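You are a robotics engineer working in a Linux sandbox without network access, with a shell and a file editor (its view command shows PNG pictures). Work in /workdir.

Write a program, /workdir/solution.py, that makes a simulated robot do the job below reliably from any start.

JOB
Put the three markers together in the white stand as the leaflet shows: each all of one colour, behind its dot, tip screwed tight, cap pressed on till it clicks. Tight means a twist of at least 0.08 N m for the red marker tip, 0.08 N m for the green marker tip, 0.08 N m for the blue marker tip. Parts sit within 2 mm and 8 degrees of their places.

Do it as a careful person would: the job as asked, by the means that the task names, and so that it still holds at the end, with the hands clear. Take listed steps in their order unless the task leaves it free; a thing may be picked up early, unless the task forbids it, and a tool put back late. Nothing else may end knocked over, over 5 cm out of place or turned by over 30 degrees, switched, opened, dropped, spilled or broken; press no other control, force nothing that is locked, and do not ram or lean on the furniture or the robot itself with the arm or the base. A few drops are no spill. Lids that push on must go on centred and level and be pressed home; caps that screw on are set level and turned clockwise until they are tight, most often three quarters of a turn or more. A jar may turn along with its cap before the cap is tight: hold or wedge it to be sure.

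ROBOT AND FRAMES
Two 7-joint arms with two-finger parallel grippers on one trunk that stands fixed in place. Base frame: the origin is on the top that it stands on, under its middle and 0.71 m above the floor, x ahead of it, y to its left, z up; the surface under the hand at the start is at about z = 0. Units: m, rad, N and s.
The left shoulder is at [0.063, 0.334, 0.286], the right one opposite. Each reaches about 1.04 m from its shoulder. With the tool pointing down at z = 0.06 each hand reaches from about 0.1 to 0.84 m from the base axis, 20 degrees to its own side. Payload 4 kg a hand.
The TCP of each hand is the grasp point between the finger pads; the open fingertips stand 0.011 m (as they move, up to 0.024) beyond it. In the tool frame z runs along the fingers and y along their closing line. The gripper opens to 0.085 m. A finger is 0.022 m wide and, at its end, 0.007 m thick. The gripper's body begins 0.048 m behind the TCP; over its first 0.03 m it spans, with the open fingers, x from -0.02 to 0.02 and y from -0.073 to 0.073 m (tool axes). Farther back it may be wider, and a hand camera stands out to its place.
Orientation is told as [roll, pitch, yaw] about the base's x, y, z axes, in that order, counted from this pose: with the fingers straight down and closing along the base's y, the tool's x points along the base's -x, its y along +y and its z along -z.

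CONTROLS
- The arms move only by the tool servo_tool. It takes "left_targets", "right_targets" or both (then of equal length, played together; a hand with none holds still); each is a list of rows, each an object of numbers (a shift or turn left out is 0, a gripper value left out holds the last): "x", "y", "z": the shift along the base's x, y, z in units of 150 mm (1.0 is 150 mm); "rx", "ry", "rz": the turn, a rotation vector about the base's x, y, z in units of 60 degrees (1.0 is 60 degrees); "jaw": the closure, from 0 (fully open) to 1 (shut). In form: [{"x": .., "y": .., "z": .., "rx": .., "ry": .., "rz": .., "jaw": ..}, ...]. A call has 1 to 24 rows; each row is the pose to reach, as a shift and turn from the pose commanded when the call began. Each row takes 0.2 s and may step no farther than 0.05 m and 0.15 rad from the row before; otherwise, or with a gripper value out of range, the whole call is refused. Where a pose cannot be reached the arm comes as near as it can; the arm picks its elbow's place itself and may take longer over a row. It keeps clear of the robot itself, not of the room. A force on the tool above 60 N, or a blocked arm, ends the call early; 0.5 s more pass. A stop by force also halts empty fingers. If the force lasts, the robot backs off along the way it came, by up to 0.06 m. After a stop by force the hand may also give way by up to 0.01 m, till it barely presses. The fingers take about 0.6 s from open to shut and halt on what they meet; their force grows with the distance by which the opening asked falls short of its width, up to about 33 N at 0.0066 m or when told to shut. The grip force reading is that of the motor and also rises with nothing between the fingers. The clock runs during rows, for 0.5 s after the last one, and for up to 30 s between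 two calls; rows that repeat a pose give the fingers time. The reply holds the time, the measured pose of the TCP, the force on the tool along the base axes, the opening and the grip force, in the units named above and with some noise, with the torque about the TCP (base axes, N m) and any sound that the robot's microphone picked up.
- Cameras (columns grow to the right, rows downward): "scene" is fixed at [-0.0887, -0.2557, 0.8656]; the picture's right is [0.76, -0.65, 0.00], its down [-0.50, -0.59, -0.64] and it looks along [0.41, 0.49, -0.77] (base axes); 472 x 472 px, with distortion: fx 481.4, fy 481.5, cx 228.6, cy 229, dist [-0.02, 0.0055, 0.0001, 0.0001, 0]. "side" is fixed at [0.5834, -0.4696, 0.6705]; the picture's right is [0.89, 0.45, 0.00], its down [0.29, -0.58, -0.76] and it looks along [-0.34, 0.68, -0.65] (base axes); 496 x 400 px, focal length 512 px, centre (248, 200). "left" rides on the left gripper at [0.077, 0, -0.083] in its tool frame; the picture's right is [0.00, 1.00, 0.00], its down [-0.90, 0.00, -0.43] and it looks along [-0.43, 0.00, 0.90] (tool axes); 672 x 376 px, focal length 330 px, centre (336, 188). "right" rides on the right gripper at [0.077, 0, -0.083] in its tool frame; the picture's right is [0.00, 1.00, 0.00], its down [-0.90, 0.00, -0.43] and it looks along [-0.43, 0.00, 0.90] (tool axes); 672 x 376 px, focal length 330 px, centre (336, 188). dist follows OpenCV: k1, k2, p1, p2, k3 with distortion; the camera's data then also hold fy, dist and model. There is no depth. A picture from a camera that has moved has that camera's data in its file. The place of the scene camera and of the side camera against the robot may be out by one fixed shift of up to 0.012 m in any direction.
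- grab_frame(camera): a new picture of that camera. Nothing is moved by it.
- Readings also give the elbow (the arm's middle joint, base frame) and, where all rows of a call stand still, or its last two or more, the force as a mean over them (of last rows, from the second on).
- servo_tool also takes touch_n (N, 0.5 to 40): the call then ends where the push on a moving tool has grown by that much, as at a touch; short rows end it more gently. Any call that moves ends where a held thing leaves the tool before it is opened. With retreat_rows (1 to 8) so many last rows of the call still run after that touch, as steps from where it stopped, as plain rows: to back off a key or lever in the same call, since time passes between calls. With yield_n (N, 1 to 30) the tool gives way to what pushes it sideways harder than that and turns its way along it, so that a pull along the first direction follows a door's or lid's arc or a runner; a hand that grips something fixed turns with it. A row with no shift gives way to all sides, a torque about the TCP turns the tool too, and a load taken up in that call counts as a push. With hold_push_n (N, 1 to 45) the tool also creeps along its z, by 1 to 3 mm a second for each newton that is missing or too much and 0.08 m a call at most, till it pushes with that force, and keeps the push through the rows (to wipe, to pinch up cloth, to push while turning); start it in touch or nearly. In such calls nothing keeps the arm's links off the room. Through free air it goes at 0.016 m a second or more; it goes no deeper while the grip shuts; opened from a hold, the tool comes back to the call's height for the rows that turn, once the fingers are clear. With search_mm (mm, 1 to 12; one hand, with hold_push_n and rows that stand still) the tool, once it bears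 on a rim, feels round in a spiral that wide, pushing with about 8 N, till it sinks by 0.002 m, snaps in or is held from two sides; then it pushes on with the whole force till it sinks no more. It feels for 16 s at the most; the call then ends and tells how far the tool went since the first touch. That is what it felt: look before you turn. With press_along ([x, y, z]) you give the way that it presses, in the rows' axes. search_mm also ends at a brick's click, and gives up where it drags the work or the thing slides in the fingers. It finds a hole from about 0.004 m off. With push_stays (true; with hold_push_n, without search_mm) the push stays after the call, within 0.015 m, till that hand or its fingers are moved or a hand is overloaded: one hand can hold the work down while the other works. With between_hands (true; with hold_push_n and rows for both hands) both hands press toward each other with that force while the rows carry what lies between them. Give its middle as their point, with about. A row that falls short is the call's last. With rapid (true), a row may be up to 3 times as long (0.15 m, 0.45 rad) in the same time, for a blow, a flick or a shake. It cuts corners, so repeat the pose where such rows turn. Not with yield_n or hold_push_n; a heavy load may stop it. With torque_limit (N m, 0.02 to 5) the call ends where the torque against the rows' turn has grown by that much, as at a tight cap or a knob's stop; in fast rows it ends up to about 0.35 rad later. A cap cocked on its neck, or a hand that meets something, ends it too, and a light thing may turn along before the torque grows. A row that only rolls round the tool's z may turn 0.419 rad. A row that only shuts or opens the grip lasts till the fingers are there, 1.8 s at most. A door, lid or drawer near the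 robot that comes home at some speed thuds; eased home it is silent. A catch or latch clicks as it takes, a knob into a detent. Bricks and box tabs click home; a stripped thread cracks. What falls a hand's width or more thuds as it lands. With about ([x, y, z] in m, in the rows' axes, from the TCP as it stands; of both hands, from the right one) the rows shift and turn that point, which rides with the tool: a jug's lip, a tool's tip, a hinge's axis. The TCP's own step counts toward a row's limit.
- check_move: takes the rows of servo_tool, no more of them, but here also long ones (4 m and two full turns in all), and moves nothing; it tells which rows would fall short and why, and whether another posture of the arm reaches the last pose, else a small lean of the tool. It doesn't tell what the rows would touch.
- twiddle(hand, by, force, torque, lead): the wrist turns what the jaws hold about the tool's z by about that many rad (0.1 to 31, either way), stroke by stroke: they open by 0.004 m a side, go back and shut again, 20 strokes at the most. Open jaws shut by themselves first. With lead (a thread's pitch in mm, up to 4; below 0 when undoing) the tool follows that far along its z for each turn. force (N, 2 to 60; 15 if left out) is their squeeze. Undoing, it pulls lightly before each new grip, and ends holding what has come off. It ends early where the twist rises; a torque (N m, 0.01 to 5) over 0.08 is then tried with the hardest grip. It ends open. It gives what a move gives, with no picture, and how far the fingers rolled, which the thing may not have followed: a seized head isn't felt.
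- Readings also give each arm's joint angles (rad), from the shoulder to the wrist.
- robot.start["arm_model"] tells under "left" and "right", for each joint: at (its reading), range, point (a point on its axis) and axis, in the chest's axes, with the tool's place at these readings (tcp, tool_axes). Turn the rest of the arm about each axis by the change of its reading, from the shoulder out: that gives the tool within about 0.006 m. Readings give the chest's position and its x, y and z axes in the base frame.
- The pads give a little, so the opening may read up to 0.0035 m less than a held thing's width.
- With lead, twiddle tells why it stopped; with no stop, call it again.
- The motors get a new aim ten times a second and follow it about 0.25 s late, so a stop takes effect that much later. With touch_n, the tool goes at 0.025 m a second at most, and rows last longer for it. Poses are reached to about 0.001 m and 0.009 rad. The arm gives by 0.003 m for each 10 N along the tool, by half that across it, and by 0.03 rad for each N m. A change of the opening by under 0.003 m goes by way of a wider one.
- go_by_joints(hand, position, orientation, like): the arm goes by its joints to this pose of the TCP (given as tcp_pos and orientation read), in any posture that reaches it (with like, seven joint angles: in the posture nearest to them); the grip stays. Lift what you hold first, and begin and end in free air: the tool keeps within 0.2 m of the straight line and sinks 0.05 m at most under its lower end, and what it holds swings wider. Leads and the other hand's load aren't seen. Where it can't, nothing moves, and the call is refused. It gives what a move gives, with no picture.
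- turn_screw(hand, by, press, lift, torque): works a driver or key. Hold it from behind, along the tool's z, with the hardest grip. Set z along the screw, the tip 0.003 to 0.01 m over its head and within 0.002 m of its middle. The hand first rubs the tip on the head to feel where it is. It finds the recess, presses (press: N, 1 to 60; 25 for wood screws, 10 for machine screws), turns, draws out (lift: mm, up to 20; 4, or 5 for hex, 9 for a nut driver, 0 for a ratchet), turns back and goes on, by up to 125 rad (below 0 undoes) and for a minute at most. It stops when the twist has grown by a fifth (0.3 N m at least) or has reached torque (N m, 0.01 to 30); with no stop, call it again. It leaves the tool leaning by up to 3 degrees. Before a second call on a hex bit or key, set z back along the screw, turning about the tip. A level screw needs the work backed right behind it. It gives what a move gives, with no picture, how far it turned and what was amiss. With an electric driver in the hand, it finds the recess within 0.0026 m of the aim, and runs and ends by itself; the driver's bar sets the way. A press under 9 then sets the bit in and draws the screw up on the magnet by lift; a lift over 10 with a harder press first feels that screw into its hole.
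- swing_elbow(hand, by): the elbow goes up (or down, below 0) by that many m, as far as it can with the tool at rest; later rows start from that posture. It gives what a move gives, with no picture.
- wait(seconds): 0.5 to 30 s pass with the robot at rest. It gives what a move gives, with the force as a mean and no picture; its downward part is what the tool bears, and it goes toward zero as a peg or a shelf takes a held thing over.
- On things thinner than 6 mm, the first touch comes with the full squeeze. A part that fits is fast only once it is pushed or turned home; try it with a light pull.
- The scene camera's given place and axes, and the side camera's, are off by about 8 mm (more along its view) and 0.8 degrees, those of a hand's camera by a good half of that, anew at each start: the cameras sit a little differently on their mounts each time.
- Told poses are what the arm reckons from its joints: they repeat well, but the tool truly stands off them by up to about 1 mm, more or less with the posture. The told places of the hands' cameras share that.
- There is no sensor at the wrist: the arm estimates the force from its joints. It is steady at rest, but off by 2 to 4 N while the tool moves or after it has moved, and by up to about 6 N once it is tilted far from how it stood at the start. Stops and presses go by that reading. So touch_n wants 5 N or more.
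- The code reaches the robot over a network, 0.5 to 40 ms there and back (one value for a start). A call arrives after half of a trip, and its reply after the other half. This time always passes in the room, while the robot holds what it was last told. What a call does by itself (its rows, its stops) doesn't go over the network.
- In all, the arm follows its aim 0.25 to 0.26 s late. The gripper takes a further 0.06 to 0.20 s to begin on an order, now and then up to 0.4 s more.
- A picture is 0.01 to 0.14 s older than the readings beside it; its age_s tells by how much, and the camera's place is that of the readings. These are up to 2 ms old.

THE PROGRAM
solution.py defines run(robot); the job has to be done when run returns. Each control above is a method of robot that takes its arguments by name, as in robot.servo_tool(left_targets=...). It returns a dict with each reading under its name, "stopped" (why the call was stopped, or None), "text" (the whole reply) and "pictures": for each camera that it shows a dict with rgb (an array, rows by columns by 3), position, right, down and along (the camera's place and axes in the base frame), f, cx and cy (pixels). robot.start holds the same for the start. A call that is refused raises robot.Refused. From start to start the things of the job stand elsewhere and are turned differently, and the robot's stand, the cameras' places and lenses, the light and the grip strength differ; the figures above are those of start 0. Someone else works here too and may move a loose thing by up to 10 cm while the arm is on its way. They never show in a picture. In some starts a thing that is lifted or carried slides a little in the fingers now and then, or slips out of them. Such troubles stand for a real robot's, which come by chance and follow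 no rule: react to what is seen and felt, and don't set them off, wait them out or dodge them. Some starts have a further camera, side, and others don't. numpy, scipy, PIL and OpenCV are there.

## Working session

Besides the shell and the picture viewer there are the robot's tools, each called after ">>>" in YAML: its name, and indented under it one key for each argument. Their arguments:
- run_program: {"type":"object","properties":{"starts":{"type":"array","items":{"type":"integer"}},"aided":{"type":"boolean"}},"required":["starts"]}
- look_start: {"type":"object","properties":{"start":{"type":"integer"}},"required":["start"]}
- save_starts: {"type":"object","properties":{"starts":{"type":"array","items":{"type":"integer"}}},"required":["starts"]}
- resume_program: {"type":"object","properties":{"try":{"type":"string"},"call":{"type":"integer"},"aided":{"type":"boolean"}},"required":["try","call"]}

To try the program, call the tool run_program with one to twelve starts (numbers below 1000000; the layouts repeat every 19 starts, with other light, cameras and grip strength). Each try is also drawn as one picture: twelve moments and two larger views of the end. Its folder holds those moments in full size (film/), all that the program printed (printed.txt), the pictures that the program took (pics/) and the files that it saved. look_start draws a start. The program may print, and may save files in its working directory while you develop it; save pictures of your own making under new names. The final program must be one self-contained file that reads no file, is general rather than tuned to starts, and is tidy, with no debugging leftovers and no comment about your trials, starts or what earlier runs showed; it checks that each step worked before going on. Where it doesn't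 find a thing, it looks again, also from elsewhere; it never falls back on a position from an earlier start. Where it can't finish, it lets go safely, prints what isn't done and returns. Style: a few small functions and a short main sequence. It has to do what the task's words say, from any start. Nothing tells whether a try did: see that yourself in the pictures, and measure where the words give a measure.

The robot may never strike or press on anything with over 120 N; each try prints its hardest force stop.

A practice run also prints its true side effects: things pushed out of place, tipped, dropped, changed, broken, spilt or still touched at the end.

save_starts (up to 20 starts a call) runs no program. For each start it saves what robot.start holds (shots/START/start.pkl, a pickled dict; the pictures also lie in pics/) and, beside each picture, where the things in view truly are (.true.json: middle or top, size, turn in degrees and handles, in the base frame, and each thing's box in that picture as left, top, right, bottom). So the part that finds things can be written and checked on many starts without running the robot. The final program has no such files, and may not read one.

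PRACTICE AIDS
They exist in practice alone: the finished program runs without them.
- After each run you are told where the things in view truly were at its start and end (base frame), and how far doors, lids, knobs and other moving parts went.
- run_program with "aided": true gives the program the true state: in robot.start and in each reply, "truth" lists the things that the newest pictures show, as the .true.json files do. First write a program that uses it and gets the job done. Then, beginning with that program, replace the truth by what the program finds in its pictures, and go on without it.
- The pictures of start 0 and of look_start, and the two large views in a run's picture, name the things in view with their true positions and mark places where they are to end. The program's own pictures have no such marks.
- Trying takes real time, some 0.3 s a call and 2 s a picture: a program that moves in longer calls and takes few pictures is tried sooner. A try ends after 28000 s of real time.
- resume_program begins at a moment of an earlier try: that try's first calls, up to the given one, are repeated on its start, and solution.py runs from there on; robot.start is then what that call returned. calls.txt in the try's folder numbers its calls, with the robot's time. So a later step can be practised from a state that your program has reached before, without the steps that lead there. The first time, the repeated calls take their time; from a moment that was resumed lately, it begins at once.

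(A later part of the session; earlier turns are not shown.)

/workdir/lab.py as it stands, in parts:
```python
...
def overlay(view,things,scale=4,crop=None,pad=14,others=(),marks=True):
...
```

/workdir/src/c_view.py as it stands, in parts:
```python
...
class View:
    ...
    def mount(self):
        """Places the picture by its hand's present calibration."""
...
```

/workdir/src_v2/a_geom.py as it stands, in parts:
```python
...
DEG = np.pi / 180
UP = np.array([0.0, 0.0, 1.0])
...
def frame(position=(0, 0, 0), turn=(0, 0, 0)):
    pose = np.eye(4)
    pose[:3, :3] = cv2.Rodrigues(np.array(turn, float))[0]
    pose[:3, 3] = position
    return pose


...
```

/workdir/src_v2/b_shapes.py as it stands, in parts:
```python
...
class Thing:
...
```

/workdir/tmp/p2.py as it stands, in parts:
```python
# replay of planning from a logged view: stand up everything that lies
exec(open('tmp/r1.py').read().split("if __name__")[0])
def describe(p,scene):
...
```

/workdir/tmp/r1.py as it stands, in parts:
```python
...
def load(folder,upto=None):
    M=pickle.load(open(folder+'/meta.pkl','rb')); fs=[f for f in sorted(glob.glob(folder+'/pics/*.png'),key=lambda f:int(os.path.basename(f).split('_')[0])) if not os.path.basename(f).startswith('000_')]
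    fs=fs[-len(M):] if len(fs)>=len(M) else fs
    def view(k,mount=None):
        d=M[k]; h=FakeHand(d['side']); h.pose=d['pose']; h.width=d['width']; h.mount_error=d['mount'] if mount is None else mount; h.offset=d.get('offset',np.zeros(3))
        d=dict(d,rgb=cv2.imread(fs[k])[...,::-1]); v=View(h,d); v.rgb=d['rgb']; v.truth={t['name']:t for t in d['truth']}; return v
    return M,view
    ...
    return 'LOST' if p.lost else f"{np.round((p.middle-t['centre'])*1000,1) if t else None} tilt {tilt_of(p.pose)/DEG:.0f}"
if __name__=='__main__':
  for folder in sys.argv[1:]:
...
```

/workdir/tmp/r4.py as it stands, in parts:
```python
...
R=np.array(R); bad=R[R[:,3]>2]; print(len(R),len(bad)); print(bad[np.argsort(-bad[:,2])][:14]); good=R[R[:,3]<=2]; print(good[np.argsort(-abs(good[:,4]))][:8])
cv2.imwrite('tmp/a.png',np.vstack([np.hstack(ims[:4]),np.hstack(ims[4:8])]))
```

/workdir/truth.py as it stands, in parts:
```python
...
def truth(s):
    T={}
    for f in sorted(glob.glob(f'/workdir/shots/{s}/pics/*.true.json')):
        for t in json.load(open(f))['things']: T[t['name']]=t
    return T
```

```bash
cd /workdir && grep -v "^      \." runs/014_start109/log.txt | grep -i "green tip\|FAULT" | cut -c1-230; echo; grep -v "^      \." runs/014_start104/log.txt | grep -i "green tip\|FAULT" | cut -c1-230
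```

```text
    green tip: at [224.5  27.9  37.5] tilt 0.4 yaw -7 | err [-0.5 -0.1 -0.5] true tilt 0 yaw 0
  ** FAULT drop red cartridge at [0.3041 0.1181 0.286 ]
  best_plan (0.2s) green tip try 0 cost 1.6 left final=True pick[0.2245 0.0279 0.0417] roll 100 lean 0 gz 0.029 put[0.3043 0.0602 0.1405] roll 93 lean 0 goaltilt 0
  approach (0.1s) True green tip: at [224.4  27.3  37.6] tilt 0.0 yaw -8 | err [-0.6 -0.7 -0.4] true tilt 0 yaw 0 lk 0.81
  ** FAULT drop green tip at [0.2641 0.044  0.2313]
  seen_at_seat (0.0s) False green tip: at [303.9  61.  227.2] tilt 0.3 yaw 0 LOST | err [168.9  38.  216.2] true tilt 102 yaw 55 lk 0.00/1.0 off [-0.1  0.8 90.9]
  notice_changes (0.0s) ['green tip']
  find_again (0.7s) green tip: at [133.8  23.   11.1] tilt 98.2 yaw -172 | err [-1.2  0.   0.1] true tilt 102 yaw 55
  best_plan (0.6s) green tip try 2 cost 23.6 left final=False pick[0.1221 0.0218 0.0284] roll 244 lean 23 gz 0.010 put[0.44   0.2708 0.0285] roll 266 lean 15 goaltilt 90
  approach (0.1s) True green tip: at [133.9  23.1  10.9] tilt 100.7 yaw -169 | err [-1.1  0.1 -0.1] true tilt 102 yaw 55 lk 0.88
  see_load (0.0s) True green tip: at [437.9 284.2  97.1] tilt 94.0 yaw -91 | err [-1.1 -1.8 -1.9] true tilt 91 yaw 94 lk 0.86/1.0 in tool [-5.7 -1.4 18.6] axis [ 0.981 -0.016 -0.191]
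  put (0.1s) green tip released
  best_plan (0.6s) green tip try 3 cost 19.4 left final=False pick[0.44   0.2686 0.0285] roll 290 lean 15 gz 0.008 put[0.44   0.2686 0.0285] roll 290 lean 15 goaltilt 90
  approach (0.1s) False green tip: at [434.2 290.2  12.6] tilt 89.4 yaw 40 | err [-0.8 -0.8  1.6] true tilt 102 yaw -131 lk 0.65
  best_plan (0.7s) green tip try 4 cost 19.6 left final=False pick[0.4324 0.2719 0.0254] roll 273 lean 1 gz 0.006 put[0.44   0.2667 0.026 ] roll 279 lean 0 goaltilt 90
  ** FAULT belief green tip: at [417.3 380.5  12.6] tilt 89.4 yaw 55 | err [-17.7  89.5   1.6] true tilt 102 yaw -131
  approach (0.1s) False green tip: at [417.3 380.5  12.6] tilt 89.4 yaw 55 LOST | err [-17.7  89.5   1.6] true tilt 102 yaw -131 lk 0.00
  seen_at_seat (0.0s) False green tip: at [417.3 380.5  12.6] tilt 89.4 yaw 55 LOST | err [-17.7  89.5   1.6] true tilt 102 yaw -131 lk 0.00/1.0 off [116.8 296.8 -99.7]
  notice_changes (0.0s) ['green tip']
  find_again (0.6s) green tip: at [434.4 290.4  10.2] tilt 99.8 yaw -89 | err [-0.6 -0.6 -0.8] true tilt 102 yaw -131
  best_plan (0.7s) green tip try 6 cost 20.1 left final=False pick[0.4331 0.277  0.0282] roll 276 lean 5 gz 0.008 put[0.44   0.3036 0.0285] roll 285 lean 15 goaltilt 90
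  approach (0.1s) True green tip: at [434.5 290.6   9.5] tilt 102.1 yaw -92 | err [-0.5 -0.4 -1.5] true tilt 102 yaw -131 lk 0.91
  see_load (0.0s) True green tip: at [438.3 321.9 100.5] tilt 93.1 yaw -76 | err [-0.7 -0.1 -1.5] true tilt 89 yaw -84 lk 0.92/1.0 in tool [-9.3 -1.4 11.1] axis [ 0.949 -0.015  0.315]
  put (0.1s) green tip released
  best_plan (0.6s) green tip try 7 cost 19.9 left final=False pick[0.44   0.3058 0.029 ] roll 261 lean 15 gz 0.010 put[0.44   0.2708 0.0285] roll 266 lean 15 goaltilt 90
  approach (0.1s) True green tip: at [440.9 323.7  12.7] tilt 91.0 yaw -36 | err [-1.1  0.7  1.7] true tilt 102 yaw -126 lk 0.83
  see_load (0.0s) True green tip: at [438.7 284.8  97.9] tilt 99.6 yaw -83 | err [-0.3 -0.2  0.9] true tilt 101 yaw -129 lk 0.84/1.0 in tool [-6.1 -0.7 14.3] axis [ 0.995  0.004 -0.096]
  put (0.1s) green tip released
  best_plan (0.7s) green tip try 8 cost 19.5 left final=False pick[0.44   0.2686 0.0285] roll 290 lean 15 gz 0.008 put[0.44   0.2686 0.0285] roll 290 lean 15 goaltilt 90
  approach (0.1s) False green tip: at [435.2 287.5  12.5] tilt 90.2 yaw -19 | err [-0.8 -0.5  1.5] true tilt 102 yaw -114 lk 0.68
  best_plan (0.6s) green tip try 9 cost 19.6 left final=False pick[0.4333 0.2712 0.028 ] roll 284 lean 15 gz 0.008 put[0.44   0.2686 0.0285] roll 290 lean 15 goaltilt 90
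  approach (0.1s) True green tip: at [435.2 287.3  11.8] tilt 90.3 yaw -24 | err [-0.8 -0.7  0.8] true tilt 102 yaw -114 lk 0.68
  see_load (0.0s) True green tip: at [438.9 286.1  95.5] tilt 102.3 yaw -85 | err [-1.1 -0.9 -3.5] true tilt 109 yaw -128 lk 0.89/1.0 in tool [-10.1  -1.2  11.3] axis [ 0.888 -0.012  0.46 ]
  put (0.1s) green tip released
  best_plan (0.7s) green tip try 10 cost 20.3 left final=False pick[0.44   0.2686 0.0285] roll 290 lean 15 gz 0.008 put[0.44   0.2686 0.0285] roll 290 lean 15 goaltilt 90
  approach (0.1s) True green tip: at [438.3 282.9  12.5] tilt 90.0 yaw -3 | err [-0.7 -1.1  1.5] true tilt 102 yaw -114 lk 0.65
  see_load (0.0s) True green tip: at [439.6 286.3  96.1] tilt 95.8 yaw -81 | err [-0.4 -0.7 -2.9] true tilt 103 yaw -121 lk 0.89/1.0 in tool [-10.4  -1.   14.1] axis [0.934 0.003 0.356]
  put (0.1s) green tip released
  best_plan (0.6s) green tip try 11 cost 20.0 left final=False pick[0.44   0.2708 0.0285] roll 86 lean 15 gz 0.010 put[0.44   0.2708 0.0285] roll 86 lean 15 goaltilt 90
  approach (0.1s) True green tip: at [436.9 285.9  12.4] tilt 89.5 yaw 13 | err [-1.1 -0.1  1.4] true tilt 103 yaw -111 lk 0.67
  see_load (0.0s) True green tip: at [439.6 286.3  95.8] tilt 101.8 yaw -85 | err [-0.4  0.3 -1.2] true tilt 103 yaw -110 lk 0.86/1.0 in tool [ 4.3  0.4 14.6] axis [-0.998 -0.01  -0.058]
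  put (0.1s) green tip released
  best_plan (0.7s) green tip try 12 cost 19.9 left final=False pick[0.44   0.2667 0.026 ] roll 99 lean 0 gz 0.006 put[0.44   0.2667 0.026 ] roll 99 lean 0 goaltilt 90
  approach (0.1s) True green tip: at [439.4 288.6  12.4] tilt 90.7 yaw -34 | err [-0.6  0.6  1.4] true tilt 102 yaw -108 lk 0.54
  see_load (0.0s) True green tip: at [438.4 284.   98.7] tilt 102.6 yaw -86 | err [-0.6 -1.   0.7] true tilt 103 yaw -105 lk 0.74/1.0 in tool [6.4 0.8 8.4] axis [-0.978  0.004  0.21 ]
  put (0.1s) green tip released
  best_plan (0.6s) green tip try 13 cost 17.0 left final=False pick[0.44   0.2852 0.0283] roll 253 lean 30 gz 0.025 put[0.4344 0.3297 0.0245] roll 75 lean 60 goaltilt 0
  ** FAULT belief green tip: at [483.1 275.6  17. ] tilt 90.0 yaw -38 | err [ 44.1  -9.4 -81. ] true tilt 103 yaw -105
  approach (0.1s) False green tip: at [483.1 275.6  17. ] tilt 90.0 yaw -38 LOST | err [ 45.1 -12.4   6. ] true tilt 103 yaw -102 lk 0.00
  notice_changes (0.0s) ['green tip']
  find_again (0.6s) green tip: at [437.6 288.   10.9] tilt 102.5 yaw -100 | err [-0.4 -0.  -0.1] true tilt 103 yaw -102

    green tip: at [209.  -67.5  39.2] tilt 0.2 yaw 5 | err [-1.  -0.5 -0.8] true tilt 0 yaw -88
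  ** FAULT drop green barrel at [0.3152 0.0767 0.2265]
  ** FAULT belief red cartridge: at [437.8   0.6  49.1] tilt 0.2 yaw -25 | err [ 58.8 -10.4   0.1] true tilt 0 yaw 0
  best_plan (0.1s) green tip try 0 cost 3.0 right final=True pick[ 0.2091 -0.0675  0.0434] roll 260 lean 0 gz 0.029 put[ 0.293  -0.0377  0.1405] roll 205 lean 0 goaltilt 0
  approach (0.1s) True green tip: at [209.6 -67.8  39.2] tilt 0.0 yaw 8 | err [-0.4 -0.8 -0.8] true tilt 0 yaw -88 lk 0.79
  ** FAULT drop green tip at [ 0.2559 -0.0514  0.2313]
  seen_at_seat (0.0s) False green tip: at [265.2 -48.5 227.5] tilt 0.4 yaw -37 LOST | err [ 85.2  -0.5 208.5] true tilt 138 yaw 118 lk 0.00/1.0 off [-27.6 -10.4  91.2]
  notice_changes (0.0s) ['green tip']
  find_again (1.7s) green tip: at [192.7 -46.2  42.8] tilt 12.5 yaw -12 | err [12.7  1.8 23.8] true tilt 138 yaw 118
  best_plan (0.1s) green tip try 2 cost 2.3 left final=True pick[ 0.1936 -0.046   0.0469] roll 110 lean 13 gz 0.029 put[ 0.2927 -0.0382  0.1405] roll 164 lean 0 goaltilt 0
  ** FAULT belief green tip: at [192.    5.7  42.8] tilt 12.5 yaw -28 | err [12.  53.7 23.8] true tilt 138 yaw 118
  approach (0.1s) False green tip: at [192.    5.7  42.8] tilt 12.5 yaw -28 LOST | err [12.  53.7 23.8] true tilt 138 yaw 118 lk 0.00
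  seen_at_seat (0.0s) False green tip: at [192.    5.7  42.8] tilt 12.5 yaw -28 LOST | err [12.  53.7 23.8] true tilt 138 yaw 118 lk 0.00/1.0 off [-106.    44.1  -92.9]
  notice_changes (0.0s) ['green tip']
  find_again (1.2s) green tip: at [190.9 -46.2  40.5] tilt 5.5 yaw 13 | err [10.9  1.8 21.5] true tilt 138 yaw 118
  best_plan (0.1s) green tip try 4 cost 1.4 left final=True pick[ 0.1912 -0.0459  0.0447] roll 126 lean 5 gz 0.029 put[ 0.2927 -0.038   0.1405] roll 134 lean 0 goaltilt 0
  approach (0.1s) False green tip: at [190.1 -47.7  40.2] tilt 7.6 yaw 9 | err [10.1  0.3 21.2] true tilt 138 yaw 118 lk 0.44
  best_plan (0.1s) green tip try 5 cost 1.4 left final=True pick[ 0.1905 -0.048   0.0444] roll 122 lean 8 gz 0.029 put[ 0.2927 -0.038   0.1405] roll 149 lean 0 goaltilt 0
  approach (0.0s) True green tip: at [189.1 -48.6  40. ] tilt 11.0 yaw 6 | err [ 9.1 -0.6 21. ] true tilt 138 yaw 118 lk 0.49
  !! pick_up the fingers missed the green tip
  seen_at_seat (0.0s) False green tip: at [189.1 -48.6  40. ] tilt 11.0 yaw 6 LOST | err [ 9.1 -7.6 21. ] true tilt 138 yaw 120 lk 0.23/1.0 off [-105.1   -6.1  -95.9]
  notice_changes (0.0s) ['green tip']
  find_again (1.5s) green tip: at [189.7 -42.8  41.9] tilt 3.6 yaw -17 | err [ 9.7 -1.8 22.9] true tilt 138 yaw 120
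  best_plan (0.1s) green tip try 7 cost 1.5 left final=True pick[ 0.1899 -0.043   0.0461] roll 158 lean 4 gz 0.028 put[ 0.2927 -0.0381  0.1405] roll 149 lean 0 goaltilt 0
  approach (0.1s) True green tip: at [191.7 -45.1  41.8] tilt 8.4 yaw -18 | err [11.7 -4.1 22.8] true tilt 138 yaw 120 lk 0.43
  !! pick_up the fingers met something at the green tip
  seen_at_seat (0.0s) False green tip: at [191.7 -45.1  41.8] tilt 8.4 yaw -18 LOST | err [11.7 -4.1 22.8] true tilt 138 yaw 121 lk 0.20/1.0 off [-102.    -3.5  -94.3]
  notice_changes (0.0s) ['green tip']
  find_again (1.5s) green tip: at [190.3 -41.7  41.2] tilt 3.8 yaw -6 | err [10.3 -0.7 22.2] true tilt 138 yaw 121
  best_plan (0.1s) green tip try 9 cost 1.6 left final=True pick[ 0.1905 -0.0418  0.0454] roll 123 lean 4 gz 0.029 put[ 0.2928 -0.0382  0.1405] roll 299 lean 0 goaltilt 0
  approach (0.1s) True green tip: at [189.  -43.2  41. ] tilt 8.8 yaw -9 | err [ 9.  -2.2 22. ] true tilt 138 yaw 121 lk 0.50
  !! pick_up the fingers missed the green tip
  seen_at_seat (0.0s) False green tip: at [189.  -43.2  41. ] tilt 8.8 yaw -9 LOST | err [ 9.  -3.2 22. ] true tilt 138 yaw 123 lk 0.37/1.0 off [-104.4   -1.5  -95. ]
  notice_changes (0.0s) ['green tip']
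  find_again (1.5s) green tip: at [189.1 -39.4  41.2] tilt 0.7 yaw 14 | err [ 9.1  0.6 22.2] true tilt 138 yaw 123
  best_plan (0.1s) green tip try 11 cost 1.3 left final=True pick[ 0.1891 -0.0393  0.0454] roll 115 lean 1 gz 0.029 put[ 0.2927 -0.038   0.1405] roll 164 lean 0 goaltilt 0
  approach (0.1s) True green tip: at [187.5 -40.8  41. ] tilt 6.1 yaw 15 | err [ 7.5 -0.8 22. ] true tilt 138 yaw 123 lk 0.47
  ** FAULT drop green tip at [ 0.2141 -0.0409  0.2311]
  seen_at_seat (0.0s) False green tip: at [227.  -40.4 226.9] tilt 3.8 yaw 38 LOST | err [  49.  -116.4  215.9] true tilt 102 yaw -89 lk 0.00/1.0 off [-65.   -0.7  90.6]
  notice_changes (0.0s) ['green tip']
  find_again (0.5s) green tip: at [177.3  76.3  11.4] tilt 102.7 yaw 102 | err [-0.7  0.3  0.4] true tilt 102 yaw -89
  best_plan (0.5s) green tip try 13 cost 34.6 right final=False pick[0.1748 0.089  0.0361] roll 205 lean 2 gz 0.006 put[ 0.545  -0.398   0.0343] roll 106 lean 15 goaltilt 90
  approach (0.1s) True green tip: at [177.1  76.3  11.6] tilt 103.8 yaw 101 | err [-0.9  0.3  0.6] true tilt 102 yaw -89 lk 0.90
  notice_changes (0.0s) ['green tip']
  find_again (0.6s) green tip: at [166.8  64.6  10. ] tilt 99.7 yaw 121 | err [-1.2  0.6 -1. ] true tilt 102 yaw 121
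```

```bash
cd /workdir && f(){ grep -v "^      \." runs/014_start$1/log.txt | grep -i "$2\|FAULT" | grep -v "see_seat\|seen_at_seat\|notice_ch\|released" | cut -c1-215; echo; }; f 101 "blue cartridge"; f 103 "red cartridge"; f 106 "green barrel"
```

```text
    blue cartridge: at [370.4 -31.7  49. ] tilt 0.3 yaw 3 | err [ 0.4  0.3 -0. ] true tilt 0 yaw -1
  best_plan (0.2s) blue cartridge try 0 cost 0.1 right final=True pick[ 0.3701 -0.0317  0.1   ] roll 289 lean 0 gz 0.095 put[ 0.2978 -0.0563  0.139 ] roll 295 lean 0 goaltilt 0
  approach (0.1s) True blue cartridge: at [371.  -32.2  48.7] tilt 0.0 yaw 4 | err [ 1.  -0.2 -0.3] true tilt 0 yaw -1 lk 0.70
  ** FAULT belief stand: at [344.6 -38.1  29. ] tilt 0.0 yaw -6 | err [ 51.6 -40.1   0. ] true tilt 0 yaw -1
  see_load (0.1s) True blue cartridge: at [347.7 -97.9 230.2] tilt 0.8 yaw 9 | err [ 2.7  0.1 -4.8] true tilt 1 yaw 4 lk 0.64/1.0 in tool [-1.5  0.1 99. ] axis [-0.013 -0.004 -1.   ]
  see_load (0.1s) True blue cartridge: at [345.9 -95.4 233.5] tilt 0.9 yaw 9 | err [ 3.9 -0.4 -6.5] true tilt 1 yaw 4 lk 0.64/1.0 in tool [ -2.3   0.2 100.8] axis [-0.02  -0.003 -1.   ]
  see_load (0.1s) True blue cartridge: at [344.8 -88.7 235.2] tilt 0.4 yaw 8 | err [ 3.8 -0.7 -6.8] true tilt 1 yaw 3 lk 0.65/1.0 in tool [ -2.2  -0.2 101.1] axis [-0.023 -0.    -1.   ]
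  ** FAULT drop blue cartridge at [ 0.3452 -0.0681  0.2922]
  find_again (1.0s) blue cartridge: at [369.5 -54.1  24.4] tilt 91.1 yaw -96 | err [-0.5 -0.1  0.4] true tilt 90 yaw -159
  best_plan (1.0s) blue cartridge try 2 cost 29.9 right final=False pick[ 0.4086 -0.0463  0.0416] roll 180 lean 36 gz 0.083 put[0.4585 0.2755 0.083 ] roll 140 lean 60 goaltilt 0
  approach (0.1s) True blue cartridge: at [369.5 -54.1  24.1] tilt 90.1 yaw -72 | err [-0.5 -0.1  0.1] true tilt 90 yaw -159 lk 0.85
  !! pick_up the fingers met something at the blue cartridge
  find_again (1.0s) blue cartridge: at [369.4 -54.   24.1] tilt 91.9 yaw -145 | err [-0.6 -0.   0.1] true tilt 90 yaw -159
  best_plan (0.9s) blue cartridge try 4 cost 31.1 right final=False pick[ 0.4087 -0.0461  0.0407] roll 180 lean 37 gz 0.083 put[0.475  0.2309 0.083 ] roll 235 lean 60 goaltilt 0
  approach (0.1s) True blue cartridge: at [369.3 -54.1  23.9] tilt 90.2 yaw -88 | err [-0.7 -0.1 -0.1] true tilt 90 yaw -159 lk 0.87
  !! pick_up the fingers met something at the blue cartridge
  find_again (1.1s) blue cartridge: at [369.5 -54.2  25.1] tilt 92.1 yaw 175 | err [-0.5 -0.2  1.1] true tilt 90 yaw -159
  best_plan (1.3s) blue cartridge try 6 cost 29.9 right final=False pick[ 0.4089 -0.0463  0.0415] roll 180 lean 37 gz 0.083 put[0.4305 0.2685 0.083 ] roll 183 lean 60 goaltilt 0
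  approach (0.1s) True blue cartridge: at [369.9 -53.9  24.7] tilt 89.9 yaw 106 | err [-0.1  0.1  0.7] true tilt 90 yaw -159 lk 0.87
  see_load (0.0s) True blue cartridge: at [440.8 288.  131.4] tilt 1.7 yaw 41 | err [0.8 0.  1.4] true tilt 180 yaw -130 lk 0.69/1.0 in tool [-59.6  -0.1  58.9] axis [ 0.88   0.    -0.476]
  best_plan (0.1s) blue cartridge try 7 cost 1.2 left final=True pick[0.44   0.285  0.0963] roll 78 lean 0 gz 0.095 put[ 0.2982 -0.0564  0.139 ] roll 87 lean 0 goaltilt 0
  approach (0.1s) True blue cartridge: at [441.1 285.4  45.3] tilt 0.0 yaw 41 | err [ 0.1 -0.6  1.3] true tilt 180 yaw -130 lk 0.82
  see_load (0.0s) True blue cartridge: at [297.  -56.  234.6] tilt 0.3 yaw -1 | err [-1.   0.   1.6] true tilt 180 yaw -172 lk 0.80/1.0 in tool [ 0.4  0.4 94.2] axis [ 0.008  0.002 -1.   ]
  ** FAULT drop red cap at [0.2557 0.0427 0.2682]
  ** FAULT belief stand: at [232.6 -73.7  29. ] tilt 0.0 yaw -19 | err [-60.4 -74.7  -0. ] true tilt 0 yaw -1
  ** FAULT drop green cap at [ 0.2466 -0.0607  0.2704]
  ** FAULT belief green cap: at [250.5 -47.6  28.5] tilt 89.3 yaw -41 | err [28.5 12.4 -0.5] true tilt 90 yaw 171

    red cartridge: at [376.4 142.5  48.8] tilt 0.1 yaw -3 | err [-0.6  0.5 -0.2] true tilt 0 yaw 0
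  best_plan (0.1s) red cartridge try 0 cost 1.2 left final=True pick[0.3764 0.1424 0.0998] roll 58 lean 0 gz 0.095 put[0.3046 0.1682 0.139 ] roll 64 lean 0 goaltilt 0
  ** FAULT belief red cartridge: at [439.9 108.7  48.8] tilt 0.1 yaw -27 | err [ 62.9 -33.3  -0.2] true tilt 0 yaw 0
  approach (0.1s) False red cartridge: at [439.9 108.7  48.8] tilt 0.1 yaw -27 LOST | err [ 62.9 -33.3  -0.2] true tilt 0 yaw 0 lk 0.00
  find_again (0.6s) red cartridge: at [376.  142.1  49.5] tilt 0.0 yaw -14 | err [-1.   0.1  0.5] true tilt 0 yaw 0
  best_plan (0.1s) red cartridge try 2 cost 2.0 left final=True pick[0.376  0.1421 0.1005] roll 152 lean 0 gz 0.095 put[0.3044 0.1678 0.139 ] roll 79 lean 0 goaltilt 0
  ** FAULT belief red cartridge: at [404.4 101.3  49.5] tilt 0.0 yaw -37 | err [ 27.4 -40.7   0.5] true tilt 0 yaw 0
  approach (0.1s) False red cartridge: at [404.4 101.3  49.5] tilt 0.0 yaw -37 LOST | err [ 27.4 -40.7   0.5] true tilt 0 yaw 0 lk 0.00
  find_again (0.7s) red cartridge: at [375.8 142.   49.3] tilt 0.6 yaw 5 | err [-1.2  0.   0.3] true tilt 0 yaw 0
  best_plan (0.1s) red cartridge try 4 cost 1.6 left final=True pick[0.3763 0.1421 0.1003] roll 66 lean 1 gz 0.095 put[0.3043 0.1679 0.139 ] roll 64 lean 0 goaltilt 0
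  approach (0.1s) True red cartridge: at [376.9 142.6  49.3] tilt 0.0 yaw 4 | err [-0.1  0.6  0.3] true tilt 0 yaw 0 lk 0.97
  ** FAULT drop red cartridge at [0.3404 0.1555 0.2863]
  find_again (0.8s) red cartridge: at [378.1 163.4  24.2] tilt 90.6 yaw -176 | err [ 0.1 -0.6  0.2] true tilt 90 yaw 0
  best_plan (1.0s) red cartridge try 6 cost 15.9 left final=False pick[0.382  0.1634 0.0418] roll 197 lean 46 gz 0.048 put[ 0.5297 -0.2662  0.0477] roll 210 lean 45 goaltilt 0
  ** FAULT belief red cartridge: at [343.9 132.1  24.2] tilt 90.6 yaw 165 | err [-34.1 -31.9   0.2] true tilt 90 yaw 0
  approach (0.1s) False red cartridge: at [343.9 132.1  24.2] tilt 90.6 yaw 165 LOST | err [-34.1 -31.9   0.2] true tilt 90 yaw 0 lk 0.00
  find_again (0.6s) red cartridge: at [377.8 163.6  24.5] tilt 89.7 yaw 114 | err [-0.2 -0.4  0.5] true tilt 90 yaw 0
  best_plan (0.8s) red cartridge try 8 cost 38.8 right final=False pick[0.398  0.1637 0.0433] roll 124 lean 0 gz 0.024 put[ 0.5623 -0.25    0.027 ] roll 140 lean 0 goaltilt 90
  approach (0.1s) True red cartridge: at [377.8 163.9  24.1] tilt 90.1 yaw 86 | err [-0.2 -0.1  0.1] true tilt 90 yaw 0 lk 0.97
  see_load (0.0s) True red cartridge: at [ 543.9 -240.2   94. ] tilt 89.2 yaw 114 | err [-1.1 -0.2 -0. ] true tilt 90 yaw -30 lk 0.89/1.0 in tool [23.5  0.6 19.7] axis [-1.    -0.    -0.013]
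  best_plan (1.0s) red cartridge try 9 cost 35.4 right final=False pick[ 0.5467 -0.241   0.027 ] roll 139 lean 0 gz 0.042 put[ 0.546  -0.2767  0.027 ] roll 113 lean 0 goaltilt 90
  approach (0.1s) True red cartridge: at [ 545.7 -239.6    7.3] tilt 89.4 yaw 138 | err [-1.3  0.4 -0.7] true tilt 90 yaw -30 lk 1.00
  see_load (0.0s) True red cartridge: at [ 545.1 -275.7   96.2] tilt 91.2 yaw -20 | err [ 0.1 -0.7  1.2] true tilt 90 yaw -60 lk 0.93/1.0 in tool [42.9  0.8 15.8] axis [-1.    -0.002  0.017]
  best_plan (1.1s) red cartridge try 10 cost 15.4 right final=False pick[ 0.5522 -0.2874  0.0271] roll 88 lean 45 gz 0.030 put[ 0.3853 -0.2488  0.0297] roll 153 lean 45 goaltilt 0
  approach (0.1s) True red cartridge: at [ 546.8 -272.6    9.4] tilt 89.3 yaw 72 | err [-0.2  0.4  1.4] true tilt 90 yaw -60 lk 1.00
  see_load (0.0s) True red cartridge: at [ 369.  -240.2  130.7] tilt 0.1 yaw 149 | err [ 0.  -0.2 -0.3] true tilt 179 yaw 3 lk 0.98/1.0 in tool [ 7.8  0.2 33.3] axis [-0.706 -0.    -0.708]
  best_plan (0.1s) red cartridge try 11 cost 2.3 right final=True pick[ 0.37  -0.24   0.095] roll 222 lean 0 gz 0.095 put[0.3044 0.1681 0.139 ] roll 236 lean 0 goaltilt 0
  approach (0.1s) True red cartridge: at [ 369.7 -240.1   43.9] tilt 0.0 yaw 146 | err [-0.3  0.9 -0.1] true tilt 180 yaw 3 lk 0.97
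  see_load (0.0s) True red cartridge: at [303.9 167.2 237.5] tilt 0.5 yaw -150 | err [-1.1  1.2  1.5] true tilt 180 yaw 66 lk 0.66/1.0 in tool [ 0.4 -0.8 93.4] axis [ 0.006  0.005 -1.   ]
  ** FAULT drop red tip at [0.3721 0.0243 0.2304]
  ** FAULT drop red tip at [0.3043 0.1685 0.2315]
  ** FAULT belief stand: at [318.4  81.8  29. ] tilt 0.0 yaw 20 | err [ 19.4 -28.2   0. ] true tilt 0 yaw 0

    green barrel: at [222.8 180.3  48.6] tilt 0.2 yaw 178 | err [-0.2  0.3 -0.4] true tilt 0 yaw 178
  best_plan (0.1s) green barrel try 0 cost 1.1 right final=True pick[0.2229 0.1803 0.0849] roll 106 lean 0 gz 0.085 put[0.254  0.0105 0.109 ] roll 299 lean 0 goaltilt 0
  approach (0.1s) True green barrel: at [222.8 180.4  47.7] tilt 0.0 yaw 178 | err [-0.2  0.4 -1.3] true tilt 0 yaw 178 lk 0.67
  ** FAULT belief stand: at [288.8  48.3  29. ] tilt 0.0 yaw 19 | err [39.8 38.3  0. ] true tilt 0 yaw 0
  ** FAULT drop green barrel at [0.231  0.1649 0.2006]
  find_again (0.6s) green barrel: at [216.3 130.4  28.2] tilt 90.2 yaw 152 | err [-0.7  0.4 -0.8] true tilt 89 yaw -120
  best_plan (0.9s) green barrel try 2 cost 20.6 right final=False pick[0.2334 0.1628 0.0413] roll 171 lean 0 gz 0.012 put[ 0.5417 -0.1883  0.026 ] roll 133 lean 0 goaltilt 90
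  approach (0.1s) True green barrel: at [216.9 130.6  29.2] tilt 90.4 yaw 152 | err [-0.1  0.6  0.2] true tilt 89 yaw -120 lk 0.85
  see_load (0.0s) True green barrel: at [ 509.1 -170.4  101.9] tilt 84.9 yaw 60 | err [-0.9  0.6 -0.1] true tilt 83 yaw 52 lk 0.89/1.0 in tool [11.3  0.6 15.3] axis [-0.995  0.009 -0.097]
  best_plan (1.2s) green barrel try 3 cost 11.1 right final=False pick[ 0.5026 -0.1657  0.027 ] roll 102 lean 45 gz 0.057 put[ 0.5404 -0.353   0.0572] roll 89 lean 45 goaltilt 0
  ** FAULT belief green barrel: at [ 493.3 -189.2   17.8] tilt 90.0 yaw 98 | err [-16.7 -18.2 -84.2] true tilt 83 yaw 52
  approach (0.1s) False green barrel: at [ 493.3 -189.2   17.8] tilt 90.0 yaw 98 LOST | err [-16.7 -16.2   4.8] true tilt 90 yaw -116 lk 0.04
  find_again (0.7s) green barrel: at [ 509.2 -172.7   12.8] tilt 90.6 yaw 61 | err [-0.8  0.3 -0.2] true tilt 90 yaw -116
  best_plan (1.1s) green barrel try 5 cost 12.7 right final=False pick[ 0.5031 -0.1693  0.0261] roll 104 lean 46 gz 0.055 put[ 0.51   -0.2184  0.0554] roll 103 lean 45 goaltilt 0
  approach (0.1s) True green barrel: at [ 509.  -173.2   12.3] tilt 90.6 yaw 61 | err [-1.  -0.2 -0.7] true tilt 90 yaw -116 lk 0.79
  see_load (0.0s) True green barrel: at [ 508.8 -205.4  133.6] tilt 1.4 yaw -2 | err [-0.2 -0.4  0.6] true tilt 0 yaw -1 lk 0.84/1.0 in tool [30.   0.7 49.4] axis [-0.687  0.    -0.727]
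  best_plan (0.2s) green barrel try 6 cost 1.5 right final=True pick[ 0.51   -0.205   0.0853] roll 285 lean 0 gz 0.085 put[0.2545 0.0106 0.109 ] roll 239 lean 0 goaltilt 0
  ** FAULT belief green barrel: at [ 498.1 -255.5   49. ] tilt 0.0 yaw 2 | err [-10.9 -50.5 -84. ] true tilt 0 yaw -1
  approach (0.2s) False green barrel: at [ 498.1 -255.5   49. ] tilt 0.0 yaw 2 LOST | err [-12.9 -50.5  -0. ] true tilt 0 yaw 1 lk 0.00
  find_again (0.8s) green barrel: at [ 509.9 -204.6   46.7] tilt 0.7 yaw 1 | err [-1.1  0.4 -2.3] true tilt 0 yaw 1
  best_plan (0.1s) green barrel try 8 cost 1.3 right final=True pick[ 0.5102 -0.205   0.083 ] roll 315 lean 1 gz 0.085 put[0.255  0.0108 0.109 ] roll 269 lean 0 goaltilt 0
  approach (0.2s) True green barrel: at [ 510.3 -205.3   46.6] tilt 0.0 yaw 1 | err [-0.7 -0.3 -2.4] true tilt 0 yaw 1 lk 0.80
  ** FAULT belief stand: at [245.2  66.1  29. ] tilt 0.0 yaw -16 | err [-3.8 56.1 -0. ] true tilt 0 yaw 0
  ** FAULT drop green barrel at [ 0.4245 -0.1152  0.2001]
  find_again (0.9s) green barrel: at [389.9 -79.2  62.2] tilt 0.1 yaw -5 | err [-0.1  0.8 -2.8] true tilt 0 yaw -6
  best_plan (0.1s) green barrel try 10 cost 1.0 right final=True pick[ 0.39   -0.0793  0.0985] roll 287 lean 0 gz 0.085 put[0.2543 0.0105 0.109 ] roll 269 lean 0 goaltilt 0
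  ** FAULT belief green barrel: at [ 372.4 -130.4   62.2] tilt 0.1 yaw 26 | err [-17.6 -50.4  -2.8] true tilt 0 yaw -6
  approach (0.2s) False green barrel: at [ 372.4 -130.4   62.2] tilt 0.1 yaw 26 LOST | err [-17.6 -50.4  -2.8] true tilt 0 yaw -6 lk 0.00
  find_again (0.9s) green barrel: at [389.7 -79.3  62.2] tilt 0.5 yaw -8 | err [-0.3  0.7 -2.8] true tilt 0 yaw -6
  best_plan (0.2s) green barrel try 12 cost 0.7 right final=True pick[ 0.3901 -0.0792  0.0985] roll 285 lean 1 gz 0.085 put[0.2543 0.0105 0.109 ] roll 269 lean 0 goaltilt 0
  approach (0.2s) True green barrel: at [390.1 -79.5  62.3] tilt 0.0 yaw -7 | err [ 0.1  0.5 -2.7] true tilt 0 yaw -6 lk 0.87
  see_load (0.0s) True green barrel: at [252.8  10.  162.1] tilt 0.8 yaw 1 | err [-0.2  0.   0.1] true tilt 1 yaw 1 lk 0.90/1.0 in tool [ 1.4 -1.2 83.3] axis [-0.01   0.005 -1.   ]
  ** FAULT drop green cartridge at [0.3245 0.0264 0.286 ]
  ** FAULT belief green cartridge: at [365.4 362.2  44.4] tilt 0.0 yaw 72 | err [-39.6  42.2   0.4] true tilt 180 yaw 63
```

```bash
cd /workdir && for s in 100 101 102 103 105 106 108 109; do echo "== $s"; grep -v "^      \. \(mv\|check\)" runs/014_start$s/log.txt | grep -A9 "FAULT belief stand" | grep "FAULT\|see_seat\|view\|!!" | cut -c1-125; done
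```

```text
== 100
  ** FAULT belief stand: at [ 298.9 -111.3   29. ] tilt 0.0 yaw -3 | err [ 11.9 -21.3   0. ] true tilt 0 yaw -4
      . view 59
  see_seat (0.1s) True stand: at [285.9 -89.3  29. ] tilt 0.0 yaw -4 | err [-1.1  0.7 -0. ] true tilt 0 yaw -4 lk 0.96/1.0 ; 
      . view 60
      . view 61
== 101
  ** FAULT belief stand: at [344.6 -38.1  29. ] tilt 0.0 yaw -6 | err [ 51.6 -40.1   0. ] true tilt 0 yaw -1
      . view 40
      . view 41
      . view 42
  see_seat (0.2s) False stand: at [344.3 -36.6  29. ] tilt 0.0 yaw -5 | err [ 51.3 -38.6   0. ] true tilt 0 yaw -1 lk 0.00/1.
      . view 43
      . view 44
      . view 45
  ** FAULT belief stand: at [232.6 -73.7  29. ] tilt 0.0 yaw -19 | err [-60.4 -74.7  -0. ] true tilt 0 yaw -1
      . view 89
      . view 90
      . view 91
  see_seat (0.3s) False stand: at [292.6   1.6  29. ] tilt 0.0 yaw -1 | err [-0.4  0.6 -0. ] true tilt 0 yaw -1 lk 0.96/1.0 ;
  ** FAULT drop green cap at [ 0.2466 -0.0607  0.2704]
  !! put made-up slip
      . view 92
== 102
== 103
  ** FAULT belief stand: at [318.4  81.8  29. ] tilt 0.0 yaw 20 | err [ 19.4 -28.2   0. ] true tilt 0 yaw 0
      . view 83
      . view 84
      . view 85
  see_seat (0.2s) False stand: at [297.9 110.3  29. ] tilt 0.0 yaw 0 | err [-1.1  0.3 -0. ] true tilt 0 yaw 0 lk 0.92/1.0 ; b
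      . view 86
  see_seat (0.1s) True stand: at [297.9 110.1  29. ] tilt 0.0 yaw 0 | err [-1.1  0.1 -0. ] true tilt 0 yaw 0 lk 0.96/1.0 ; bl
== 105
== 106
  ** FAULT belief stand: at [288.8  48.3  29. ] tilt 0.0 yaw 19 | err [39.8 38.3  0. ] true tilt 0 yaw 0
  ** FAULT drop green barrel at [0.231  0.1649 0.2006]
  !! put made-up slip
      . view 29
      . view 30
      . view 31
  ** FAULT belief stand: at [245.2  66.1  29. ] tilt 0.0 yaw -16 | err [-3.8 56.1 -0. ] true tilt 0 yaw 0
  ** FAULT drop green barrel at [ 0.4245 -0.1152  0.2001]
  !! put made-up slip
      . view 45
      . view 46
      . view 47
== 108
== 109
```

```bash
cd /workdir && grep -B3 -A3 REFUSED runs/014_start100/log.txt | cut -c1-250; f(){ grep -v "^      \." runs/014_start$1/log.txt | grep -i "$2\|FAULT" | grep -v "see_seat\|notice_ch\|released" | cut -c1-215; echo; }; f 102 "red tip";  f 105 "green barrel:\|green barrel try\|green cartridge" | head -24
```

```text
      . mv l 169.0 [0.4743, 0.1942, 0.0561] [-3, -45, -88] F [-0.9, -0.7, -0.3] w 0.026 j -0.4 0.9 -0.3 1.9 -0.9 0.8 -0.7 ez 0.56  
      . mv l 170.2 [0.4739, 0.1944, 0.1798] [-3, -45, -88] F [-1.1, -1.2, -0.4] w 0.026 j -0.4 0.6 -0.2 1.9 -0.8 1.0 -0.9 ez 0.64  
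  ** FAULT drop green barrel at [0.4671 0.1583 0.1811]
      . REFUSED servo_tool left row 2 steps farther than a row can; nothing moved
      . mv l 172.0 [0.4734, 0.194, 0.1999] [-3, -45, -88] F [-1.0, -1.0, -0.5] w 0.026 j -0.4 0.6 -0.2 1.9 -0.8 1.1 -0.9 ez 0.65  
      . check left ['every row is in reach']
  best_plan (0.1s) green barrel try 2 cost 9.9 left final=False pick[0.4734 0.194  0.2007] roll 260 lean 45 gz 0.061 put[0.4634 0.1383 0.0614] roll 265 lean 45 goaltilt 0
    red tip: at [377.2 -86.6  37.2] tilt 0.2 yaw 8 | err [ 0.2 -0.6 -0.8] true tilt 0 yaw 0
  ** FAULT drop red cartridge at [0.3051 0.0674 0.286 ]
  best_plan (0.2s) red tip try 0 cost 1.1 left final=True pick[ 0.3772 -0.0866  0.0414] roll 76 lean 0 gz 0.029 put[0.3053 0.0673 0.1405] roll 93 lean 0 goaltilt 0
  approach (0.1s) True red tip: at [377.3 -86.6  37.3] tilt 0.0 yaw 10 | err [ 0.3 -0.6 -0.7] true tilt 0 yaw 0 lk 0.81
  ** FAULT drop red tip at [0.3232 0.0291 0.2315]
  seen_at_seat (0.0s) False red tip: at [304.8  67.4 226.8] tilt 0.2 yaw 30 LOST | err [-83.2 -17.6 199.8] true tilt 103 yaw -158 lk 0.00/1.0 off [-0.6  0.1 90.5]
  find_again (0.8s) red tip: at [388.8  84.5  26. ] tilt 102.0 yaw 3 | err [ 0.8 -0.5 -1. ] true tilt 103 yaw -158
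  best_plan (0.9s) red tip try 2 cost 24.9 left final=False pick[0.4134 0.0854 0.047 ] roll 36 lean 3 gz -0.004 put[0.475  0.2784 0.0285] roll 87 lean 15 goaltilt 90
  approach (0.1s) True red tip: at [389.   84.3  25.5] tilt 103.1 yaw 4 | err [ 1.  -0.7 -1.5] true tilt 103 yaw -158 lk 0.92
  ** FAULT drop red tip at [0.4331 0.1502 0.1475]
  seen_at_seat (0.0s) False red tip: at [419.  148.9 127.8] tilt 100.3 yaw 17 LOST | err [  23.  -196.1  116.8] true tilt 102 yaw 134 lk 0.00/1.0 off [132.2  96.5  20.1]
  find_again (0.9s) red tip: at [396.8 344.1  12. ] tilt 96.7 yaw 114 | err [ 0.8 -0.9  1. ] true tilt 102 yaw 134
  best_plan (0.8s) red tip try 4 cost 25.1 left final=False pick[0.3935 0.361  0.0339] roll 292 lean 21 gz 0.006 put[0.475  0.303  0.0343] roll 263 lean 15 goaltilt 90
  approach (0.1s) True red tip: at [396.8 344.8  11.2] tilt 103.4 yaw 123 | err [ 0.8 -0.2  0.2] true tilt 102 yaw 134 lk 0.84
  see_load (0.0s) True red tip: at [475.6 285.9  99. ] tilt 89.4 yaw -2 | err [ 0.6 -0.1 -0. ] true tilt 89 yaw 90 lk 0.95/1.0 in tool [12.6  0.3 19.2] axis [-0.969 -0.004  0.249]
  best_plan (0.8s) red tip try 5 cost 19.5 left final=False pick[0.475  0.3014 0.0287] roll 264 lean 15 gz 0.008 put[0.475  0.3364 0.0285] roll 259 lean 15 goaltilt 90
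  approach (0.1s) False red tip: at [474.4 280.9  12.1] tilt 93.8 yaw 14 | err [ 1.4 -0.1  1.1] true tilt 102 yaw 90 lk 0.69
  best_plan (0.9s) red tip try 6 cost 19.4 left final=False pick[0.4733 0.2962 0.0286] roll 271 lean 11 gz 0.008 put[0.475  0.3364 0.0285] roll 259 lean 15 goaltilt 90
  approach (0.1s) True red tip: at [473.3 280.8  10.4] tilt 101.7 yaw 29 | err [ 0.3 -0.2 -0.6] true tilt 102 yaw 90 lk 0.92
  see_load (0.0s) True red tip: at [474.7 322.4 100.3] tilt 91.5 yaw 4 | err [0.7 0.4 0.3] true tilt 91 yaw 90 lk 0.88/1.0 in tool [12.7  0.4 10.5] axis [-0.959 -0.002  0.284]
  best_plan (0.7s) red tip try 7 cost 19.4 left final=False pick[0.475  0.3383 0.0267] roll 270 lean 0 gz 0.006 put[0.4842 0.3358 0.026 ] roll 240 lean 0 goaltilt 90
  approach (0.1s) True red tip: at [475.5 316.1  13.1] tilt 91.6 yaw 7 | err [1.5 0.1 2.1] true tilt 102 yaw 87 lk 0.64
  see_load (0.0s) True red tip: at [475.2 319.5  96.6] tilt 99.7 yaw -7 | err [ 0.2 -0.5 -0.4] true tilt 99 yaw 56 lk 0.96/1.0 in tool [ 5.9  0.3 11.2] axis [-0.986 -0.008  0.167]
  best_plan (0.9s) red tip try 8 cost 17.4 left final=False pick[0.4742 0.3185 0.0285] roll 84 lean 30 gz 0.026 put[0.5031 0.297  0.026 ] roll 88 lean 60 goaltilt 0
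  approach (0.1s) True red tip: at [473.5 317.7  13.7] tilt 91.4 yaw -27 | err [-0.5 -0.3  2.7] true tilt 102 yaw 56 lk 0.86
  see_load (0.0s) True red tip: at [510.6 282.3 108.7] tilt 9.9 yaw -38 | err [ 0.6 -0.7 -0.3] true tilt 10 yaw 135 lk 0.94/1.0 in tool [-17.4  -0.1  23.7] axis [ 0.938  0.001 -0.347]
  best_plan (0.2s) red tip try 9 cost 0.6 left final=True pick[0.51   0.285  0.0286] roll 73 lean 0 gz 0.028 put[0.3053 0.0676 0.1405] roll 93 lean 0 goaltilt 0
  approach (0.1s) True red tip: at [508.7 284.8  24. ] tilt 0.0 yaw -38 | err [ 0.7 -0.2 -0. ] true tilt 0 yaw 135 lk 0.75
  see_load (0.0s) True red tip: at [305.8  66.9 226.4] tilt 1.6 yaw -60 | err [ 0.8 -0.1 -1.6] true tilt 0 yaw 114 lk 0.97/1.0 in tool [ 0.4 -0.5 28.8] axis [-0.025 -0.004 -1.   ]
  ** FAULT belief green tip: at [203.6  59.5  37.4] tilt 0.5 yaw -27 | err [-21.4  81.5  -0.6] true tilt 0 yaw 0
  seen_at_seat (0.0s) True red tip: at [305.2  67.5 134.5] tilt 0.1 yaw -90 | err [ 0.2 -0.5 -1.5] true tilt 0 yaw -68 lk 0.84/1.0 off [ 0.1 -0.  -1.8]
  ** FAULT belief green cap: at [397.4 138.6  34.7] tilt 0.4 yaw -9 | err [20.4 32.6 -0.3] true tilt 0 yaw 0

    green barrel: at [ 377.9 -264.1   47.3] tilt 0.4 yaw 55 | err [ 0.9  0.9 -1.7] true tilt 0 yaw 144
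    green cartridge: at [445.6 -56.5  49.2] tilt 0.8 yaw -13 | err [0.6 1.5 0.2] true tilt 0 yaw 0
  ** FAULT drop red barrel at [0.2988 0.004  0.2002]
  best_plan (0.1s) green barrel try 0 cost 2.3 right final=True pick[ 0.3777 -0.2639  0.0837] roll 297 lean 0 gz 0.085 put[ 0.3057 -0.0892  0.109 ] roll 210 lean 0 goaltilt 0
  approach (0.2s) True green barrel: at [ 376.9 -264.4   47. ] tilt 0.0 yaw 54 | err [-0.1  0.6 -2. ] true tilt 0 yaw 144 lk 0.81
  see_load (0.0s) True green barrel: at [307.1 -88.7 162.4] tilt 0.6 yaw -1 | err [0.1 1.3 0.4] true tilt 1 yaw 90 lk 0.86/1.0 in tool [ 0.9  1.3 83.1] axis [ 0.006 -0.009 -1.   ]
  seen_at_seat (0.0s) True green barrel: at [305.7 -89.2  70.5] tilt 0.0 yaw 0 | err [ 0.7  0.8 -2.5] true tilt 0 yaw 90 lk 0.61/1.0 off [ 0.2 -0.3 -2.2]
  best_plan (0.2s) green cartridge try 0 cost 0.4 left final=True pick[ 0.4449 -0.0568  0.1002] roll 63 lean 1 gz 0.095 put[ 0.3053 -0.0889  0.139 ] roll 60 lean 0 goaltilt 0
  approach (0.1s) True green cartridge: at [445.9 -57.   49.1] tilt 0.0 yaw -13 | err [0.9 1.  0.1] true tilt 0 yaw 0 lk 0.91
  see_load (0.0s) True green cartridge: at [306.9 -88.5 231. ] tilt 0.8 yaw -30 | err [ 1.9  0.5 -4. ] true tilt 0 yaw -17 lk 0.71/1.0 in tool [-0.4  1.1 98.8] axis [-0.017 -0.002 -1.   ]
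  see_load (0.0s) True green cartridge: at [306.  -89.7 232.2] tilt 0.9 yaw -30 | err [ 3.   1.3 -6.8] true tilt 1 yaw -17 lk 0.70/1.0 in tool [ -0.3   1.2 101. ] axis [-0.037 -0.002 -0.999]
  see_load (0.0s) True green cartridge: at [305.8 -89.1 232.3] tilt 0.6 yaw -30 | err [ 4.8  0.9 -7.7] true tilt 1 yaw -17 lk 0.70/1.0 in tool [ -0.7   1.1 102.8] axis [-0.047 -0.004 -0.999]
  see_load (0.0s) True green cartridge: at [305.9 -89.4 233.8] tilt 0.1 yaw -30 | err [ 4.9  0.6 -8.2] true tilt 2 yaw -17 lk 0.68/1.0 in tool [ -0.8   1.2 103.1] axis [-0.051 -0.005 -0.999]
  !! put the green cartridge did not go in
  best_plan (0.1s) green cartridge try 1 cost 9.9 left final=False pick[ 0.2993 -0.0898  0.2637] roll 62 lean 3 gz 0.103 put[0.4351 0.1414 0.1029] roll 59 lean 3 goaltilt 0
  see_load (0.0s) True green cartridge: at [436.7 143.5 135.8] tilt 1.2 yaw -0 | err [ 0.7  2.5 -3.2] true tilt 2 yaw 13 lk 0.75/1.0 in tool [ 1.1  1.6 97.4] axis [-0.031 -0.007 -1.   ]
  best_plan (0.1s) green cartridge try 1 cost 0.3 left final=True pick[0.44  0.145 0.095] roll 72 lean 0 gz 0.095 put[ 0.3052 -0.0893  0.139 ] roll 75 lean 0 goaltilt 0
  approach (0.1s) True green cartridge: at [439.7 144.3  43.9] tilt 0.0 yaw -2 | err [-0.3  1.3 -0.1] true tilt 0 yaw 15 lk 0.72
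  see_load (0.0s) True green cartridge: at [306.2 -88.5 232.1] tilt 0.9 yaw -30 | err [ 2.2  1.5 -3.9] true tilt 1 yaw -14 lk 0.76/1.0 in tool [-0.5  0.3 98.4] axis [-0.012  0.008 -1.   ]
  seen_at_seat (0.0s) True green cartridge: at [305.8 -89.2  88. ] tilt 0.0 yaw 0 | err [0.8 1.8 0. ] true tilt 0 yaw -18 lk 0.00/0.0 off [0. 0. 0.]
```

```bash
cd /workdir && cat mont.py | head -20; cat > tmp/v1.py <<'EOF'
exec(open('tmp/r1.py').read().split("if __name__")[0])
M,view=load('runs/014_start105')
print(M[30]['truth'][0])
mounts={d['side']:(d['mount'],d['offset']) for d in M[28:]}
ims=[]
ks=[k for k in range(len(M)) if any(t['name']=='green marker barrel' for t in M[k]['truth'])][:24]
print(ks)
for k in ks:
    v=view(k); 
    if k<28: v.hand.mount_error,v.hand.offset=mounts[M[k]['side']]; v.mount()
    t=v.truth['green marker barrel']; b=Thing('barrel','green',frame(t['centre'],UP*(t['yaw']+90)*DEG)@frame((0,0,-0.0487)))
    im=overlay(v,[b],scale=2,crop=(240,300),marks=False); cv2.putText(im,str(k),(4,16),0,0.6,(0,0,255),2); ims.append(im)
while len(ims)%6: ims.append(ims[0]*0)
cv2.imwrite('tmp/a.png',np.vstack([np.hstack(ims[i:i+6]) for i in range(0,len(ims),6)]))
EOF
./py tmp/v1.py
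```

```text
import sys, cv2, numpy as np
def mont(ims, cols, out, scale=1):
    h=max(i.shape[0] for i in ims); w=max(i.shape[1] for i in ims)
    rows=(len(ims)+cols-1)//cols
    M=np.zeros((rows*h,cols*w,3),np.uint8)
    for k,i in enumerate(ims):
        M[k//cols*h:k//cols*h+i.shape[0],k%cols*w:k%cols*w+i.shape[1]]=i
    if scale!=1: M=cv2.resize(M,None,fx=scale,fy=scale,interpolation=cv2.INTER_CUBIC if scale>1 else cv2.INTER_AREA)
    cv2.imwrite(out,M)
if __name__=='__main__':
    out=sys.argv[1]; cols=int(sys.argv[2]); sc=float(sys.argv[3])
    ims=[]
    for f in sys.argv[4:]:
        i=cv2.imread(f)
        cv2.putText(i,f[-28:],(2,12),0,0.4,(0,255,255),1)
        ims.append(i)
    mont(ims,cols,out,sc)
{'name': 'marker stand', 'centre': [0.299, -0.09, 0.029], 'size': [0.176, 0.06, 0.026], 'yaw': -90.0, 'tilt': 0, 'foot_top_z': [0.016, 0.042]}
[0, 1, 2, 3, 4, 5, 6, 7, 8, 9, 10, 11, 12, 13, 14, 15, 16, 17, 18, 19, 20, 21, 22, 23]
```

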